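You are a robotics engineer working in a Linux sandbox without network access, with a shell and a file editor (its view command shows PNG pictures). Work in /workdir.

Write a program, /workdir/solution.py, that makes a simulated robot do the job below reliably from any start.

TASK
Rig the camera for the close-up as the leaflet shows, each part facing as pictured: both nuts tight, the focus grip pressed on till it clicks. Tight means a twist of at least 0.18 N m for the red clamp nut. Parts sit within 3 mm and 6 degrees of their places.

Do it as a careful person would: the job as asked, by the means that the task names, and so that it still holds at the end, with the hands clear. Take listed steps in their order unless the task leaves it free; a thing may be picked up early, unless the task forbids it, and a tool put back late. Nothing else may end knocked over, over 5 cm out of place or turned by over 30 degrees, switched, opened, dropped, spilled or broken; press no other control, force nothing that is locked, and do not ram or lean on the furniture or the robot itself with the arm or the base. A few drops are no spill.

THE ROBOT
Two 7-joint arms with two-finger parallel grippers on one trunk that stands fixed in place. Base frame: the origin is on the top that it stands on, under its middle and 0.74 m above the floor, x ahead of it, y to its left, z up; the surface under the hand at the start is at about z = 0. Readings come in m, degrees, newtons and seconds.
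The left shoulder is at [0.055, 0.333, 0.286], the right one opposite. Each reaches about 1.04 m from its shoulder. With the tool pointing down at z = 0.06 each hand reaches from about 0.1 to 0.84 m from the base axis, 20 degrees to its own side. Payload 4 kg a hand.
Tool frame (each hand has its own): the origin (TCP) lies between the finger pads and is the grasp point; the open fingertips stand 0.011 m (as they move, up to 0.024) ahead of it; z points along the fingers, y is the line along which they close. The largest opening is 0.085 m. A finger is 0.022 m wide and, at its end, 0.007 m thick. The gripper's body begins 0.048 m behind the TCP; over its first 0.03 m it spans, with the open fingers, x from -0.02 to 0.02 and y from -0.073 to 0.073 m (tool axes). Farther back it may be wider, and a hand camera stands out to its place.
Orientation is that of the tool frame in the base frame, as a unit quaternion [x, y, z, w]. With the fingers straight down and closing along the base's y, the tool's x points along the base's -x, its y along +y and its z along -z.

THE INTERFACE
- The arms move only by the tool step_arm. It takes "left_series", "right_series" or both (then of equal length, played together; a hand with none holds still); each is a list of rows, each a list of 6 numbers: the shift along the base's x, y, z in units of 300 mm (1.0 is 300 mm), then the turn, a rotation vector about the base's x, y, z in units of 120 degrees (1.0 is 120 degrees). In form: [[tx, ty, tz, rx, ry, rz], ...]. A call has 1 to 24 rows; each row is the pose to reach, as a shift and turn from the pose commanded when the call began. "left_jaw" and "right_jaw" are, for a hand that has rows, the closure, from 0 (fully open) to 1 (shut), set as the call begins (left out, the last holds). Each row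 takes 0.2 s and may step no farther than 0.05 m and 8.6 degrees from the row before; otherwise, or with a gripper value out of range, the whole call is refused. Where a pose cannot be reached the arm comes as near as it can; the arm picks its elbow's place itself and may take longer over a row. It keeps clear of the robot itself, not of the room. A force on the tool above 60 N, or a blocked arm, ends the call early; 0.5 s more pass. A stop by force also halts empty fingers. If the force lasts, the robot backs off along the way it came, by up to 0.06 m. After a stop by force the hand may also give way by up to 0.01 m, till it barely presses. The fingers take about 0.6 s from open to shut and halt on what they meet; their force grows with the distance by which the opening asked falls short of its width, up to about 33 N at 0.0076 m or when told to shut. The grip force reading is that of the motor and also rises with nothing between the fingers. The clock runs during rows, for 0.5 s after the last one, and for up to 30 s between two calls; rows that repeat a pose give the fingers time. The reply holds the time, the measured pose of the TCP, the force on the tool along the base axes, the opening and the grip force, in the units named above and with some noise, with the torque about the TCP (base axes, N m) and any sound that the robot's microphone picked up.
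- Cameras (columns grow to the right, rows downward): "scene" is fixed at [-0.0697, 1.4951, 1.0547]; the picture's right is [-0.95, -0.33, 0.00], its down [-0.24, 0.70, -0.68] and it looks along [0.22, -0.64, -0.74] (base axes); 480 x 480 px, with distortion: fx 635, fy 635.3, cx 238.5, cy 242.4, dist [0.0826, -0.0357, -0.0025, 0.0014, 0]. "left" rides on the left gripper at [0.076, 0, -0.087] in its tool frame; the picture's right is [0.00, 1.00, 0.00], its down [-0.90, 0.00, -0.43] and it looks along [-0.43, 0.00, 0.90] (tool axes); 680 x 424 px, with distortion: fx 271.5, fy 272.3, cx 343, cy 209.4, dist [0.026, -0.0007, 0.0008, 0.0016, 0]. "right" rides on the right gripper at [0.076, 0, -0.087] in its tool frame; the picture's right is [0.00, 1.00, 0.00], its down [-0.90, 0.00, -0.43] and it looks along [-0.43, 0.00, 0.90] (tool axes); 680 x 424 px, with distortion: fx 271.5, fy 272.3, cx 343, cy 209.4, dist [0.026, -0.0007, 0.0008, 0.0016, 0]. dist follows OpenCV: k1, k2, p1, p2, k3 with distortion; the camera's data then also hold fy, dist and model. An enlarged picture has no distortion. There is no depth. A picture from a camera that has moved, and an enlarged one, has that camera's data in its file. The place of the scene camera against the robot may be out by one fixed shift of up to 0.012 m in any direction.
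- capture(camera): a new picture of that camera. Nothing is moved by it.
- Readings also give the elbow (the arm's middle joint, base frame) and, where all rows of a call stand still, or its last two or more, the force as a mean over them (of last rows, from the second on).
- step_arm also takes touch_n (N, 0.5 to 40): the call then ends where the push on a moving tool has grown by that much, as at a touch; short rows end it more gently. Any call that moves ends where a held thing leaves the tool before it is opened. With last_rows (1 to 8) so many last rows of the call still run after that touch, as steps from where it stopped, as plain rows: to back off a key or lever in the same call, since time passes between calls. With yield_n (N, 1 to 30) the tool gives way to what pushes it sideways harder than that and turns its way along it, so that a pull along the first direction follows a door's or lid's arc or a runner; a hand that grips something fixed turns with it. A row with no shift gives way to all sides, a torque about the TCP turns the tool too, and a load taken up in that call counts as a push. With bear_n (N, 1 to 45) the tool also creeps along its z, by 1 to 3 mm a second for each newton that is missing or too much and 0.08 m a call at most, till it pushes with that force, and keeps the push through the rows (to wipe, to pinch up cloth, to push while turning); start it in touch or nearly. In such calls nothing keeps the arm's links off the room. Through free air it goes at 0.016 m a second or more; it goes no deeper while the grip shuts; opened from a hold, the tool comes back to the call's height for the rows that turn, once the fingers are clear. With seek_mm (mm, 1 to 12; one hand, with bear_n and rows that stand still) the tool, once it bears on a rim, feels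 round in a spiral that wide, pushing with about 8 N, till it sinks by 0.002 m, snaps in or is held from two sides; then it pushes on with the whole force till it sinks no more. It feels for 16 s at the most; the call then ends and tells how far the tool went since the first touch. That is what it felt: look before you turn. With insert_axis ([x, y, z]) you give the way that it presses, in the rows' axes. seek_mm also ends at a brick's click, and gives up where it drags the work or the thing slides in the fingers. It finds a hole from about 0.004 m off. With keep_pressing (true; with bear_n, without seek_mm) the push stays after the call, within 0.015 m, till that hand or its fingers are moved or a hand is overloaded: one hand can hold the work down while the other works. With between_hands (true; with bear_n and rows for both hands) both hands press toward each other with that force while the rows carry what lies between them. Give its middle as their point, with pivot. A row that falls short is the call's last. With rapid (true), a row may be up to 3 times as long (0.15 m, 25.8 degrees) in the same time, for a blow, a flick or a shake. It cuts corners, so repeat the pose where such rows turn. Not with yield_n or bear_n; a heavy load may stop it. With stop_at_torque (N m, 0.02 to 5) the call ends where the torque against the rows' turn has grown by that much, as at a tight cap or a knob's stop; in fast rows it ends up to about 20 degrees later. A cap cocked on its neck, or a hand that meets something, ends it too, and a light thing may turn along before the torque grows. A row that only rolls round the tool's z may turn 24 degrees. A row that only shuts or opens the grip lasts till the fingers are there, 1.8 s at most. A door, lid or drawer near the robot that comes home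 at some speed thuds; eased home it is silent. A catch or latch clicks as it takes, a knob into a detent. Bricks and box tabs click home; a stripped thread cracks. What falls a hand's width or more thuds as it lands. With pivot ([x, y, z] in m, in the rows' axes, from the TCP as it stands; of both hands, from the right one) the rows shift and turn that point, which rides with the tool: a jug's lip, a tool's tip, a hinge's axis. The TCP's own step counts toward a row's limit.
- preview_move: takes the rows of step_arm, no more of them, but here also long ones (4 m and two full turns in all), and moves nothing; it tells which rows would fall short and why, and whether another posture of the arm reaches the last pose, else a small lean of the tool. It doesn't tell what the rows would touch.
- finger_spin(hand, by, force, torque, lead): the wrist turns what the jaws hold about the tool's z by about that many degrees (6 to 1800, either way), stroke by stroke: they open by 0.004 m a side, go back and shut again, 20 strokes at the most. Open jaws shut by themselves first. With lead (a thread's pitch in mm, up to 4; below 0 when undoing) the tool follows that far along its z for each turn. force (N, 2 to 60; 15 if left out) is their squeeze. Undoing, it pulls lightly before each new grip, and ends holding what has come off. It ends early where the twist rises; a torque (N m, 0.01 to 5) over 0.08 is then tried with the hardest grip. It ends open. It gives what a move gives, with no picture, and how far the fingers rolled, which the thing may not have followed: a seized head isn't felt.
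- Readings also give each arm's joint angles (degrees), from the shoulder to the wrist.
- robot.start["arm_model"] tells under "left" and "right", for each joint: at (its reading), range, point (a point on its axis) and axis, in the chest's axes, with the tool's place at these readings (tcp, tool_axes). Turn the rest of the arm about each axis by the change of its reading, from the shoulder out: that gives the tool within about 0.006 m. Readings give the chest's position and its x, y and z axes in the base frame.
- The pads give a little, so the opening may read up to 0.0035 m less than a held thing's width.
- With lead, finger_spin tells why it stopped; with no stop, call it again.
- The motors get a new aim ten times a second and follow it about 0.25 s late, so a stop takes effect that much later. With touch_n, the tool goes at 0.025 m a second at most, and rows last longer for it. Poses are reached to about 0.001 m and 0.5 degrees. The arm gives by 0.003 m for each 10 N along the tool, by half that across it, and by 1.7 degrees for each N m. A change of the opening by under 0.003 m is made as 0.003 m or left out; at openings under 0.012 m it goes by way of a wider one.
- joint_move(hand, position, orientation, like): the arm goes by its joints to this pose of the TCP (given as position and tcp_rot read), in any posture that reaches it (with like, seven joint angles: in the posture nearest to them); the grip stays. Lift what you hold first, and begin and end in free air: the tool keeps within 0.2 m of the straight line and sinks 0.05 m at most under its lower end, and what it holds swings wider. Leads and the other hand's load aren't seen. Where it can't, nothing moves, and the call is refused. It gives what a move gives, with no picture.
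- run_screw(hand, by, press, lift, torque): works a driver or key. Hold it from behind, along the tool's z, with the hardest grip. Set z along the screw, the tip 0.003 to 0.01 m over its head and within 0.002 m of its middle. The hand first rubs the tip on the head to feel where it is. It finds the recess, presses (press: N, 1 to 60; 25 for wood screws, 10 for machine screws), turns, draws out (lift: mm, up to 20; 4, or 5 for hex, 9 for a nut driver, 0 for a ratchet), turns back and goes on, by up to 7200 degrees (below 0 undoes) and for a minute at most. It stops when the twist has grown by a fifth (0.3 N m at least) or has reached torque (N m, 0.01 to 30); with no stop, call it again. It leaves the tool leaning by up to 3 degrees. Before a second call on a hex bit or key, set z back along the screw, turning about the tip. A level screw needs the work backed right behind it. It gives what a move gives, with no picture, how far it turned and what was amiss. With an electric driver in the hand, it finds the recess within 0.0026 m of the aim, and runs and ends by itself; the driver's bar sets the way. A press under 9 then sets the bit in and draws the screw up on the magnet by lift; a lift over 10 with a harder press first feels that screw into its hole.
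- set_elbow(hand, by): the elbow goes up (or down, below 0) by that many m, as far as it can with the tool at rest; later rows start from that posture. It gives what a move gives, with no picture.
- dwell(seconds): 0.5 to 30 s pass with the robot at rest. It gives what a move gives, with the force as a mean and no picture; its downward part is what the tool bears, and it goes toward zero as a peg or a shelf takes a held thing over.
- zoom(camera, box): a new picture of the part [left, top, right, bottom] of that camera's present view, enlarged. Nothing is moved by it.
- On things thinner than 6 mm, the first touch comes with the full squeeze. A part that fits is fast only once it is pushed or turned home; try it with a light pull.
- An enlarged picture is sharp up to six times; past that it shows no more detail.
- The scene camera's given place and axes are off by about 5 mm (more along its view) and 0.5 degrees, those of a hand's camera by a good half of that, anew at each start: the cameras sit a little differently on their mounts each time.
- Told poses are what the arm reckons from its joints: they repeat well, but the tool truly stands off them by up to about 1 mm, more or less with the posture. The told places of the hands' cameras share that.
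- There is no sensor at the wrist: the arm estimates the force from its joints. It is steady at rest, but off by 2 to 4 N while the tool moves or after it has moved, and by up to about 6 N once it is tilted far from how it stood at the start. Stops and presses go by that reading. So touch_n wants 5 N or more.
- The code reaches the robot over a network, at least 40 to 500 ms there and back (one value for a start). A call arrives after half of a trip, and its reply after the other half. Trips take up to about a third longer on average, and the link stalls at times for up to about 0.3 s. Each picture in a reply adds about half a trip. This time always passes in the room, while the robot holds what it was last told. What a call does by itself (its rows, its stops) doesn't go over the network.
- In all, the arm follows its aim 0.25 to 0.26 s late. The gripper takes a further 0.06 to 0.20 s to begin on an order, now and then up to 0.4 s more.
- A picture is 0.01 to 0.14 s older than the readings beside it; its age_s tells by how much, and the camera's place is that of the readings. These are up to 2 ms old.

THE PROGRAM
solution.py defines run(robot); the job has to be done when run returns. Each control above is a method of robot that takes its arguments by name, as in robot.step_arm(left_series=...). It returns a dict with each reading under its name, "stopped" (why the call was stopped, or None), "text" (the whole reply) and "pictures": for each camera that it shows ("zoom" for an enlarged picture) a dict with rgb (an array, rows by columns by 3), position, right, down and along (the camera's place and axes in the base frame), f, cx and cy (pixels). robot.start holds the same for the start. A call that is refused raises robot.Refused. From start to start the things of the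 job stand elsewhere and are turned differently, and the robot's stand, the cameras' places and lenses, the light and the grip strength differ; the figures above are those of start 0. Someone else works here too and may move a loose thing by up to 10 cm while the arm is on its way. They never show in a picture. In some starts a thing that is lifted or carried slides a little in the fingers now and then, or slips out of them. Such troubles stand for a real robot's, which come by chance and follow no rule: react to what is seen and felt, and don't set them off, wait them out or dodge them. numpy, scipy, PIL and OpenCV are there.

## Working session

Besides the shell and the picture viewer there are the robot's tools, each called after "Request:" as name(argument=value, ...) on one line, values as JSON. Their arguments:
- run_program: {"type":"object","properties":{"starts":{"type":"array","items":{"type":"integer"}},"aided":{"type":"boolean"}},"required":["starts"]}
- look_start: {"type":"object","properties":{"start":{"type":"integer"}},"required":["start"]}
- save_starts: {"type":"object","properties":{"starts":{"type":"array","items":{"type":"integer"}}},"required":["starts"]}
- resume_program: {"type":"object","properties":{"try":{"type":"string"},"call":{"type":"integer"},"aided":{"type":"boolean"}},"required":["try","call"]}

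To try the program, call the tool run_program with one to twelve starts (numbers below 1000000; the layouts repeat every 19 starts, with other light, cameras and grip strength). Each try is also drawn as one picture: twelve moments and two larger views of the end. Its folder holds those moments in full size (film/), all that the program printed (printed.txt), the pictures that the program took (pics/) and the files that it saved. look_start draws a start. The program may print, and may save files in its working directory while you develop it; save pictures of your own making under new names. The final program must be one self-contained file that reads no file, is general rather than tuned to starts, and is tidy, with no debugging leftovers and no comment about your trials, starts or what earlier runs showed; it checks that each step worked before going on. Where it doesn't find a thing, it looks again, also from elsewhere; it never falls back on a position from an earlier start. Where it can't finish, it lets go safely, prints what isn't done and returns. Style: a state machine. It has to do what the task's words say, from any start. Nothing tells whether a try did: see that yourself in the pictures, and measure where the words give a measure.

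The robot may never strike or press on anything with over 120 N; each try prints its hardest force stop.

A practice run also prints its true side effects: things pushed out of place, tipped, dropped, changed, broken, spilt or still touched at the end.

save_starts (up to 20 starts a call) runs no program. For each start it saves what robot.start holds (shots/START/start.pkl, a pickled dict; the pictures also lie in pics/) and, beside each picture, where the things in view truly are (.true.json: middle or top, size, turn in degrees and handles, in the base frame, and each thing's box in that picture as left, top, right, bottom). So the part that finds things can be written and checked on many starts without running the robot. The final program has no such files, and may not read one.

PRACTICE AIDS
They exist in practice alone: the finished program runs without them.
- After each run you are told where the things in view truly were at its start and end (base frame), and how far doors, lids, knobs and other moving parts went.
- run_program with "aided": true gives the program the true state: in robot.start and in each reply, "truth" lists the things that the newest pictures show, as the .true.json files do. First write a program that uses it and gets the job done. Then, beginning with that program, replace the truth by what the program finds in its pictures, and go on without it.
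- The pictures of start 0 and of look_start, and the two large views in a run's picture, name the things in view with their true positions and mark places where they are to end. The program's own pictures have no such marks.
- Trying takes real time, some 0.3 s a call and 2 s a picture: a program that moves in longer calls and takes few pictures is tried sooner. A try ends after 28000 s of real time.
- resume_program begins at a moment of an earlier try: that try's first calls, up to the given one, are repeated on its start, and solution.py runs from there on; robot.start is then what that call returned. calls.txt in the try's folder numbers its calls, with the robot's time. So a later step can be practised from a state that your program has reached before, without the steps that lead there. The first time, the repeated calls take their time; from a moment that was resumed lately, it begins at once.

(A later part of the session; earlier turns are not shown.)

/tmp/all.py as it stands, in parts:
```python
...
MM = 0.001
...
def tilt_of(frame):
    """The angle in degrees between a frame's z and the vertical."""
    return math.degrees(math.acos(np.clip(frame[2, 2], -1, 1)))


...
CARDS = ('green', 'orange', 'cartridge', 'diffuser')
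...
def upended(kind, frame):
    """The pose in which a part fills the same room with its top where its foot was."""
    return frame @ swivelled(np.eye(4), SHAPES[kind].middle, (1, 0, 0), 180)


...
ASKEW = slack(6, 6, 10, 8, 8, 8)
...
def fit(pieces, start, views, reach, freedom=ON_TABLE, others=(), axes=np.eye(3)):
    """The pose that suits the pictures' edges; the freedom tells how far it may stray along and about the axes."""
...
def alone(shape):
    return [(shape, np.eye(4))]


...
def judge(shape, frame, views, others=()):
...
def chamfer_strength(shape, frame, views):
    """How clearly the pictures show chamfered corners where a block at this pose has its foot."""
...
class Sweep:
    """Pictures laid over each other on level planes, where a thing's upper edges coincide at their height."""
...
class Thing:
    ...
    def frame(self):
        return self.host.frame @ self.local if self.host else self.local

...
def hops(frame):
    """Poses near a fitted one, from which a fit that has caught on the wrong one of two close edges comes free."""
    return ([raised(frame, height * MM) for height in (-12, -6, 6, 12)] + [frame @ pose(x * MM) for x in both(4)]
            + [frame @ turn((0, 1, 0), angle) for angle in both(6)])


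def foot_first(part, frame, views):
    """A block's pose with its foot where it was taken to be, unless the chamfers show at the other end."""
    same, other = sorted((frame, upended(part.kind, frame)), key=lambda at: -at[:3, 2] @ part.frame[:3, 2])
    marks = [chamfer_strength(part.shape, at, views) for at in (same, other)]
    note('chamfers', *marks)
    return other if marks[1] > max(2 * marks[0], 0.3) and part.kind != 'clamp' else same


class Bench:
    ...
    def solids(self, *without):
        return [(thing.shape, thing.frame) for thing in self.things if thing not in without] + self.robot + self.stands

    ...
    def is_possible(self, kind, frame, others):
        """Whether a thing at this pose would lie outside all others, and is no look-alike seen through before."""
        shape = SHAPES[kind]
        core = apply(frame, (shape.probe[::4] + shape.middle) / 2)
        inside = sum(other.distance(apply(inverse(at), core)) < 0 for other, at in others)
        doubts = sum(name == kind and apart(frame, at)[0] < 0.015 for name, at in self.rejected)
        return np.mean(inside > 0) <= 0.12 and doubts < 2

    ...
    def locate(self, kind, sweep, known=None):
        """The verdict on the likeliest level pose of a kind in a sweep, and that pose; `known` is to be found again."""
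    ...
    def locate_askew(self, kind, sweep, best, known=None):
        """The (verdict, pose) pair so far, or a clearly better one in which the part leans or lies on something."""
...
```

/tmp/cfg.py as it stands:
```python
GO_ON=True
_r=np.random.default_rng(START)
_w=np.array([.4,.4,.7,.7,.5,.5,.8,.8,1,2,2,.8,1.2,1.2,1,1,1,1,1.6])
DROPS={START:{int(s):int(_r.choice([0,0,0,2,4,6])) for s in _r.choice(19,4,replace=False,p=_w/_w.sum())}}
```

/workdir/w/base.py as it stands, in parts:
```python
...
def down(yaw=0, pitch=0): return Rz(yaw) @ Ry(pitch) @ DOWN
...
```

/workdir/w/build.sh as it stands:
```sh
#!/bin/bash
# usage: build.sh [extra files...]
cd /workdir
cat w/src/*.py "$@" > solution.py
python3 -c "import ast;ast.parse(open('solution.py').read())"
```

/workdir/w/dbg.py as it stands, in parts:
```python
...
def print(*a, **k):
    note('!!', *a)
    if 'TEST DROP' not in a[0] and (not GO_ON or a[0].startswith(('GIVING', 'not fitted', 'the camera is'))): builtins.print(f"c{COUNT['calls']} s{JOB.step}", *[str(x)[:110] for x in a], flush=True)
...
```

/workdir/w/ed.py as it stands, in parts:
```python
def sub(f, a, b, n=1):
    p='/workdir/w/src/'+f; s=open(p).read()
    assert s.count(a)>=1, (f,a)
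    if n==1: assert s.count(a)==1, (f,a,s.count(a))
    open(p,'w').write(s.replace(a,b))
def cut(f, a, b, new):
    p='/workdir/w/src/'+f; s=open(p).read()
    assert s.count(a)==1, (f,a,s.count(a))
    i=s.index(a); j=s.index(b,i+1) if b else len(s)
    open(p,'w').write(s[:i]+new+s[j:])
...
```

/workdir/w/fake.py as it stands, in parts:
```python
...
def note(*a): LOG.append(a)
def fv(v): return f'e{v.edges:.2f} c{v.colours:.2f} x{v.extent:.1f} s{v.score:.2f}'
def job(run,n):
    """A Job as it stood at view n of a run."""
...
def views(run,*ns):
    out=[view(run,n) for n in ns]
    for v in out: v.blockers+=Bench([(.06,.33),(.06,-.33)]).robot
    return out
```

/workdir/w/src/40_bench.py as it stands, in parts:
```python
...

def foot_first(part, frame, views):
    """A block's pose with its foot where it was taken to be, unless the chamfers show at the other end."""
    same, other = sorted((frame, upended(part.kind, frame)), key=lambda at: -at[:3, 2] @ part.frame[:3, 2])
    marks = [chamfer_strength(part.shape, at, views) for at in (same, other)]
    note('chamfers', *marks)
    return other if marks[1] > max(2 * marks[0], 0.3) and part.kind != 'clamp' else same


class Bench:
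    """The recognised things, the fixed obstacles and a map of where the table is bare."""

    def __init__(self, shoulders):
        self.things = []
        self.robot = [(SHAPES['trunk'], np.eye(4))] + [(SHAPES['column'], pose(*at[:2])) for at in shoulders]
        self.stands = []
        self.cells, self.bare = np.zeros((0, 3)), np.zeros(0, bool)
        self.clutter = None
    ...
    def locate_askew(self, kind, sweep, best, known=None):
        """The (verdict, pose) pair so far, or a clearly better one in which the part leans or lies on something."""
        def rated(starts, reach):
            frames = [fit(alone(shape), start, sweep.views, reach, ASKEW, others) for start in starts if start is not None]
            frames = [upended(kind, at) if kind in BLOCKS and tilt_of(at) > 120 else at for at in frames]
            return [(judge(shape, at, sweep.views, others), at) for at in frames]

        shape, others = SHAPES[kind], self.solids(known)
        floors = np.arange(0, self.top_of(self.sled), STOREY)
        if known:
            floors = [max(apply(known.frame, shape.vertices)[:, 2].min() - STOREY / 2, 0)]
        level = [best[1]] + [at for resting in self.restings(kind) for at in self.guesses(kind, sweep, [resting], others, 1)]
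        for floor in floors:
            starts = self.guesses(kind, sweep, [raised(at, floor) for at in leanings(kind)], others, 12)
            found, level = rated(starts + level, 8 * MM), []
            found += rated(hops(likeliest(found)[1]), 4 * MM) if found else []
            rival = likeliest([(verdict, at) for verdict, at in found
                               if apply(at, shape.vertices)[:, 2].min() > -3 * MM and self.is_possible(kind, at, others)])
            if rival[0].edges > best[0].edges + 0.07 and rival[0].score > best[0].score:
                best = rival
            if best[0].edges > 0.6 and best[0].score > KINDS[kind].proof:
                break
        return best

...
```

```bash
cd /workdir && cat w/t_insp.py w/fake.py w/ed.py w/sb.py; cat w/t_fall.py | head -60
```

```text
exec(open('/workdir/w/fake.py').read())
import glob,re
kinds=sys.argv[2].split(',')
for f in sorted(glob.glob(f'/workdir/runs/{sys.argv[1]}_*/notes.txt')):
    run=f.split('/')[3]; cur=None
    for l in open(f):
        m=re.search(r'v(\d+) == t=\d+ step (\d+) (\w+)',l)
        if m: cur=m.group(3); v0=int(m.group(1))
        m=re.search(r'v(\d+) inspect \[(.*?)\] .*\[([^\]]*)\]',l)
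        if m and cur in kinds:
            n=int(m.group(1)); j=job(run,n)
            if cur not in j.bench.fallen or j.part is None or j.part.kind!=cur: continue
            vs=[v for v in views(run,n-1,n) if v.d['state']=='inspect']; LOG.clear(); t=time.time(); msg=''
            try: j.measure(vs)
            except Setback as s: msg='LOST'
            a=LOG[-1]; old=np.array(m.group(3).split(),float)
            print(run[:3],run[9:],n,cur[:5],m.group(2)[:5],'>',fv(a[1]),f'moved {np.linalg.norm(a[4]-old):.1f} z{a[4][2]:.1f} tilt {a[5]:.0f} {time.time()-t:.0f}s',msg,flush=True)
exec(open('/workdir/w/t_plan.py').read().split("for s in map(int")[0])
exec(open('/workdir/w/show.py').read().split("if __name__")[0].split('\n',1)[1])
LOG=[]
def note(*a): LOG.append(a)
def fv(v): return f'e{v.edges:.2f} c{v.colours:.2f} x{v.extent:.1f} s{v.score:.2f}'
def job(run,n):
    """A Job as it stood at view n of a run."""
    v=view(run,n); s=int(run.split('start')[1])%19
    j=Job(Rob(s)); b0=bench(s); b=j.bench
    b.cells,b.bare,b.clutter=b0.cells,b0.bare,b0.clutter
    T=[Thing(k,f) for k,f,h in v.d['things']]
    for _ in range(4):
        for t,(k,f,h) in zip(T,v.d['things']):
            if h is not None: t.put(f,T[h])
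    b.things=T; b.stands=[(SHAPES['leaflet stand'],f) for f in v.d['stands']]; b.fallen=set(v.d.get('fallen',()))
    j.part=T[v.d['part']] if v.d['part'] is not None else None; j.held=v.d['held']; j.step=v.d['step']
    j.planner.rests={a:j.rest_pose(a) for a in j.arms}
    for a in j.arms: setpose(a,j.planner.rests[a])
    j.arm=j.arms[v.d['side']=='right']; setpose(j.arm,v.tool); j.link.reply[j.arm.side+'_grip_width']=v.d['width']; j.v=v
    return j
def views(run,*ns):
    out=[view(run,n) for n in ns]
    for v in out: v.blockers+=Bench([(.06,.33),(.06,-.33)]).robot
    return out
def sub(f, a, b, n=1):
    p='/workdir/w/src/'+f; s=open(p).read()
    assert s.count(a)>=1, (f,a)
    if n==1: assert s.count(a)==1, (f,a,s.count(a))
    open(p,'w').write(s.replace(a,b))
def cut(f, a, b, new):
    p='/workdir/w/src/'+f; s=open(p).read()
    assert s.count(a)==1, (f,a,s.count(a))
    i=s.index(a); j=s.index(b,i+1) if b else len(s)
    open(p,'w').write(s[:i]+new+s[j:])
G,P,V,B,A,L,T,J='10_geometry.py 20_parts.py 30_vision.py 40_bench.py 50_arm.py 60_planner.py 70_pilot.py 80_job.py'.split()
import sys,re,glob
for d in sorted(glob.glob(f'/workdir/runs/{sys.argv[1]}_start*'),key=lambda d:int(d.split('start')[1])):
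    if sys.argv[2:] and d.split('start')[1] not in sys.argv[2:]: continue
    out=[];last=None
    for l in open(d+'/notes.txt'):
        m=re.match(r'\s*c(\d+) v(\d+) (!!|drag )(.*)',l)
        if not m: continue
        t=m[4].strip() if m[3]=='!!' else 'DRAG'
        t=re.sub(r'the (left|right) arm stopped.*left the tool.*','SLIP',t); t=re.sub(r'carry: TEST DROP of the','DROP',t)
        t=t.replace('choose: no hand can take the','nohand').replace('is not where it was','notthere').replace('the fingers did not close on the','noclose').replace('the fingers met something on their way to the','met').replace('no finger can get at the','nofinger').replace(' the ',' ').replace('grasp: ','').replace('inspect: ','').replace('examine: ','')[:60]
        if t==last: out[-1]+='+'
        else: out.append(f'c{m[1]} {t}')
        last=t
    print(d.split('start')[1],' | '.join(out))
exec(open('/workdir/w/t_plan.py').read().split("for s in map(int")[0])
rng=np.random.default_rng(int(sys.argv[1])); s=int(sys.argv[1]); only=sys.argv[2:]
b=bench(s); link=Link(Rob(s)); arms=[Arm(link,'left'),Arm(link,'right')]
for a in arms: setpose(a,park(a,b.sled.frame[1,3]))
P=Planner(b,arms); done=set()
for kind,hk,at in LEAFLET:
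    if not [t for t in b.all_of(kind) if t.host is None]: continue
    part=[t for t in b.all_of(kind) if t.host is None][0]; host=b.all_of(hk)[0]; seat=shift(np.array(at)*MM)
    if kind not in done and (not only or kind in only):
        done.add(kind); b.fallen={kind}; out=[]; t0=time.time()
        for spin in (STANDING,)*(kind in('rod','lens'))+KINDS[kind].falls:
            for _ in range(500):
                fr=pose(rng.uniform(.1,.42),b.sled.centre[1]+rng.uniform(-.3,.3),0,rng.uniform(0,360))@lying(kind,spin)
                if nearest_gap(apply(fr,coarse_skin(part.shape)),b.solids(part),.008)>=.008: break
            part.put(fr); seq=[]
            for rep in range(5):
                m=P.plan(part,host,seat)
                if not m: seq.append('NONE'); break
                seq.append(f"{m.arm.side[0]}{180-tilt_of(part.frame@m.grasp.tool):.0f}/{180-tilt_of(m.goal@m.grasp.tool):.0f}")
                if m.host: break
                part.put(m.goal)
            out.append(f"{spin}: {' '.join(seq)}".replace(', ',','))
        print(kind,f'{time.time()-t0:.0f}s',' | '.join(out),flush=True)
    part.put(host.frame@seat,host)
```

```bash
cd /workdir && cat > /tmp/e.py <<'EOF'
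exec(open('/workdir/w/ed.py').read())
cut(B,'def foot_first','class Bench','''def foot_first(part, frame, views):
    """A block's pose with its foot where it was taken to be, unless the chamfers show at the other end.

    A card that stands on end has not left its rack or its slot, so its foot is down.
    """
    ends = frame, upended(part.kind, frame)
    if part.kind in CARDS and min(map(tilt_of, ends)) < 30:
        return min(ends, key=tilt_of)
    same, other = sorted(ends, key=lambda at: -at[:3, 2] @ part.frame[:3, 2])
    marks = [chamfer_strength(part.shape, at, views) for at in (same, other)]
    note('chamfers', *marks)
    return other if marks[1] > max(2 * marks[0], 0.3) and part.kind != 'clamp' else same


''')
EOF
python3 /tmp/e.py; cat > /tmp/t.py <<'EOF'
exec(open('/workdir/w/fake.py').read())
run='023_start47'; j=job(run,216); vs=[v for v in views(run,215,216) if v.d['state']=='inspect']
p=j.part; b=j.bench
print(p.kind,p.host and p.host.kind,tilt_of(p.frame),p.centre)
sw=Sweep(vs,p.centre-.04,p.centre+.04,.16)
best=b.locate(p.kind,sw,p); print(fv(best[0]),tilt_of(best[1]),best[1][:3,3])
oth=b.solids(p)
for st in [best[1]]+hops(best[1])+[upended(p.kind,best[1])]:
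    f=fit(alone(p.shape),st,vs,8*MM,ASKEW,oth); print(fv(judge(p.shape,f,vs,oth)),fv(judge(p.shape,f,vs[-1:],oth)),round(tilt_of(f),1),f[:3,3]*1e3,b.is_possible(p.kind,f,oth))
r=b.locate_askew(p.kind,sw,best,p); print(fv(r[0]),tilt_of(r[1]))
EOF
python3 /tmp/t.py; grep -n "v21[0-9] " runs/023_start47/notes.txt | cut -c1-200
```

```text
diffuser None 177.25688926206624 [ 0.485 -0.221  0.034]
e0.69 c0.48 x1.6 s0.42 0.007582951936191225 [ 0.485 -0.222  0.004]
e0.90 c0.26 x1.8 s0.41 e0.87 c0.22 x0.8 s0.35 2.4 [ 484.965 -220.081    4.708] True
e0.72 c0.23 x1.7 s0.32 e0.43 c0.18 x0.7 s0.16 2.7 [ 485.116 -219.8      2.765] True
e0.90 c0.26 x1.8 s0.41 e0.87 c0.22 x0.8 s0.35 2.4 [ 484.979 -220.08     4.69 ] True
e0.90 c0.26 x1.8 s0.41 e0.87 c0.22 x0.8 s0.35 2.4 [ 484.966 -220.082    4.708] True
e0.74 c0.27 x1.9 s0.34 e0.57 c0.20 x0.9 s0.23 2.3 [ 485.077 -220.262   10.539] True
e0.90 c0.26 x1.8 s0.41 e0.87 c0.22 x0.8 s0.35 2.4 [ 484.965 -220.078    4.707] True
e0.90 c0.26 x1.8 s0.41 e0.87 c0.22 x0.8 s0.35 2.4 [ 484.965 -220.078    4.707] True
e0.90 c0.26 x1.8 s0.41 e0.87 c0.22 x0.8 s0.35 2.4 [ 484.966 -220.077    4.706] True
e0.64 c0.22 x1.8 s0.28 e0.83 c0.21 x0.8 s0.33 3.0 [ 485.414 -217.638    5.211] True
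e0.62 c0.47 x1.7 s0.37 e0.72 c0.21 x0.8 s0.28 178.6 [ 485.123 -221.101   65.28 ] True
e0.69 c0.48 x1.6 s0.42 0.007582951936191225
321:  c624 v211 looked round [] [('diffuser', array([ 485.4, -221.2, 33.6]), 177.25688926206624)]
322:  c631 v214 sled 0.714 [-0.3 -0. -0.6 0.2 -1.6 3. ]
323:  c631 v214 appraise [e0.93 c0.97 x3.0 s0.88] [-0.3 -0.7 -0.8] [e0.93 c0.98 x3.0 s0.89] [-0.5 -1.1 -1. ] 0.567
324:  c631 v214 appraise [e0.79 c0.75 x3.0 s0.63] [ 0.5 -0. -0.8] [e0.79 c0.76 x3.0 s0.64] [ 0.6 0.2 -0.7] 1.335
325:  c631 v214 appraise [e0.49 c0.86 x3.0 s0.42] [ 0.1 -0.1 -0.2] [e0.51 c0.86 x3.0 s0.45] [-0.1 -0.3 -0. ] 1.539
326:  c631 v214 appraise [e0.81 c0.36 x1.2 s0.41] [ 0. 0.1 -0.8] [e0.57 c0.60 x1.3 s0.38] [0.8 0.1 1.8] 2.870
327:  c631 v214 appraise [e0.85 c0.74 x1.2 s0.65] [ 0. 0.1 -0.9] [e0.85 c0.75 x1.8 s0.66] [ 2.5 -0.2 11.1] 2.398
328:  c631 v214 appraise [e0.93 c0.96 x1.3 s0.84] [-0. 0.1 0.1] [e0.95 c0.96 x1.3 s0.86] [-0.3 0.3 0.4] 0.407
329:  c631 v214 appraise [e0.35 c0.66 x0.6 s0.22] [ 0. 0.2 -0. ] [e0.43 c0.66 x0.6 s0.28] [-0.5 0.6 2.1] 1.752
330:  c631 v214 appraise [e0.80 c0.83 x2.2 s0.67] [ 0.1 0. -1. ] [e0.78 c0.81 x2.2 s0.65] [-0.3 -0.2 -0.5] 1.958
331:  c631 v214 == t=1586 step 18 diffuser left l42/45 tilt 177/90 w44 open 62/62 cost 11.7 STAGE
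332:  c635 v216 inspect [e0.88 c0.26 x1.8 s0.40] [e0.87 c0.22 x0.8 s0.35] (0.0012 0.727) [ 485.1 -222.6 64.7]
333:  c635 v216 !! inspect: the diffuser is not where it was
334:  c642 v219 looked round [] [('diffuser', array([ 484.3, -222.5, 34. ]), 0.001030855577837679)]
335:  c642 v219 == t=1633 step 18 diffuser left l0/0 tilt 0/0 w4 open 22/12 cost 0.0 
```

```bash
cd /workdir && cat > /tmp/e.py <<'EOF'
exec(open('/workdir/w/ed.py').read())
sub(B,"if rival[0].edges > best[0].edges + 0.07 and rival[0].score > best[0].score:","if rival[0].edges > best[0].edges + 0.07 and rival[0].edges * rival[0].score > best[0].edges * best[0].score:")
EOF
python3 /tmp/e.py; (timeout 560 python3 w/t_insp.py '02[345]' diffuser,cartridge > /tmp/o1.txt 2>&1 &) ; timeout 500 python3 w/t_plan.py 3 9 15 2>&1 | cut -c1-220 | tail -8; sleep 45; cat /tmp/o1.txt
```

```text
3 79s rod:l l0 w15 c3.0 q94 | clamp:l l0 w24 c2.9 q42 | clamp:l l0 w24 c3.4 q-129 | grip:r STAGE l12 w31 c5.3 q-95 | grip:l l0 w31 c1.7 q138 | lens:r l12 w48 c1.0 q53 | bar:r STAGE l0 w26 c4.5 q31 | bar:l l24 w26 c1.1 q2
9 35s rod:l l0 w15 c1.4 q58
15 56s rod:r l24 w15 c1.8 q-138 | rod:l l24 w15 c1.1 q46 | clamp:r l0 w24 c0.9 q-122 | clamp:l l0 w24 c2.5 q45 | nut:r STAGE l24 w29 c5.1 q-92 | nut:r STAGE l24 w29 c4.9 q-61 | grip:l STAGE l24 w31 c4.8 q1 | grip:l l0 w3
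023 35 216 diffu e0.88 > e0.95 c0.96 x2.0 s0.87 moved 0.2 z2.4 tilt 90 7s 
023 35 218 diffu e0.93 > e0.97 c0.95 x2.0 s0.89 moved 0.1 z2.3 tilt 90 7s 
023 35 223 diffu e0.96 > e0.97 c0.96 x2.0 s0.90 moved 0.1 z2.3 tilt 90 8s 
023 35 235 diffu e0.98 > e0.99 c0.98 x2.0 s0.93 moved 0.1 z2.3 tilt 90 8s 
023 35 241 diffu e0.97 > e0.98 c0.94 x2.0 s0.89 moved 0.1 z2.2 tilt 90 7s 
023 47 120 cartr e0.94 > e0.97 c0.78 x1.7 s0.77 moved 0.1 z4.1 tilt 0 4s 
023 47 216 diffu e0.88 > e0.90 c0.26 x1.8 s0.41 moved 60.0 z4.7 tilt 2 7s 
023 47 221 diffu e0.85 > e0.86 c0.61 x1.8 s0.59 moved 0.1 z4.7 tilt 3 7s 
023 47 223 diffu e0.84 > e0.84 c0.87 x1.9 s0.73 moved 0.1 z4.7 tilt 3 7s 
024 40 25 cartr e0.94 > e0.98 c0.99 x1.9 s0.92 moved 0.1 z1.8 tilt 67 5s 
024 40 27 cartr e0.88 > e0.90 c0.92 x1.8 s0.80 moved 0.0 z2.2 tilt 90 5s 
024 42 32 cartr e0.85 > e0.97 c0.98 x1.9 s0.91 moved 36.0 z2.2 tilt 90 5s 
024 42 37 cartr e0.95 > e0.99 c0.98 x2.0 s0.93 moved 36.1 z2.2 tilt 90 5s 
024 42 39 cartr e0.92 > e0.95 c0.71 x2.0 s0.73 moved 35.9 z2.3 tilt 90 5s 
024 42 41 cartr e0.95 > e0.98 c0.96 x2.0 s0.91 moved 36.1 z2.3 tilt 90 5s 
024 42 43 cartr e0.92 > e0.96 c0.69 x2.0 s0.71 moved 35.9 z2.5 tilt 90 5s 
024 42 45 cartr e0.94 > e0.98 c0.92 x2.0 s0.89 moved 0.0 z2.2 tilt 90 5s 
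024 42 47 cartr e0.89 > e0.92 c0.82 x2.0 s0.77 moved 0.1 z2.3 tilt 90 5s 
024 42 52 cartr e0.92 > e0.98 c0.97 x2.0 s0.91 moved 0.1 z2.4 tilt 90 5s 
024 42 54 cartr e0.93 > e0.98 c0.98 x2.0 s0.92 moved 0.2 z2.6 tilt 90 5s 
024 42 56 cartr e0.95 > e0.98 c0.99 x2.0 s0.93 moved 0.1 z2.6 tilt 90 5s 
024 42 58 cartr e0.87 > e0.91 c0.98 x2.0 s0.85 moved 0.2 z2.5 tilt 90 5s 
024 42 60 cartr e0.93 > e0.99 c0.96 x2.0 s0.92 moved 0.1 z2.5 tilt 90 5s 
024 42 65 cartr e0.96 > e0.99 c0.97 x2.0 s0.92 moved 0.1 z2.1 tilt 90 5s 
024 42 70 cartr e0.96 > e0.99 c0.97 x2.0 s0.92 moved 0.1 z2.1 tilt 90 5s 
024 42 72 cartr e0.96 > e0.99 c0.98 x2.0 s0.93 moved 0.1 z2.4 tilt 90 5s 
025 49 178 cartr e0.96 > e0.98 c0.94 x1.8 s0.89 moved 0.1 z2.4 tilt 90 4s 
025 49 183 cartr e0.96 > e0.97 c0.53 x2.0 s0.62 moved 1.0 z2.7 tilt 90 5s 
025 49 185 cartr e0.92 > e0.97 c0.90 x2.0 s0.86 moved 0.0 z3.5 tilt 91 5s 
025 49 187 cartr e0.88 > e0.98 c0.92 x2.0 s0.88 moved 1.9 z2.7 tilt 90 5s 
025 49 189 cartr e0.92 > e0.98 c0.68 x2.0 s0.72 moved 0.1 z3.6 tilt 91 5s 
025 49 203 cartr e0.89 > e0.97 c0.97 x2.0 s0.91 moved 0.1 z2.7 tilt 90 5s 
025 49 208 cartr e0.97 > e0.98 c0.56 x2.0 s0.64 moved 0.4 z2.9 tilt 90 4s 
025 50 247 diffu e0.82 > e0.93 c0.96 x2.0 s0.86 moved 0.3 z24.3 tilt 111 7s 
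025 50 249 diffu e0.90 > e0.92 c0.96 x2.0 s0.86 moved 0.2 z23.7 tilt 111 7s 
025 50 254 diffu e0.97 > e0.99 c0.97 x2.0 s0.92 moved 0.2 z2.3 tilt 90 7s 
025 53 143 cartr e0.92 > e0.92 c0.92 x1.7 s0.83 moved 0.4 z6.0 tilt 1 4s 
```

```bash
cd /workdir && : > /tmp/cfg.py && w/build.sh w/dbg.py /tmp/cfg.py
```

```text
(no output)
```

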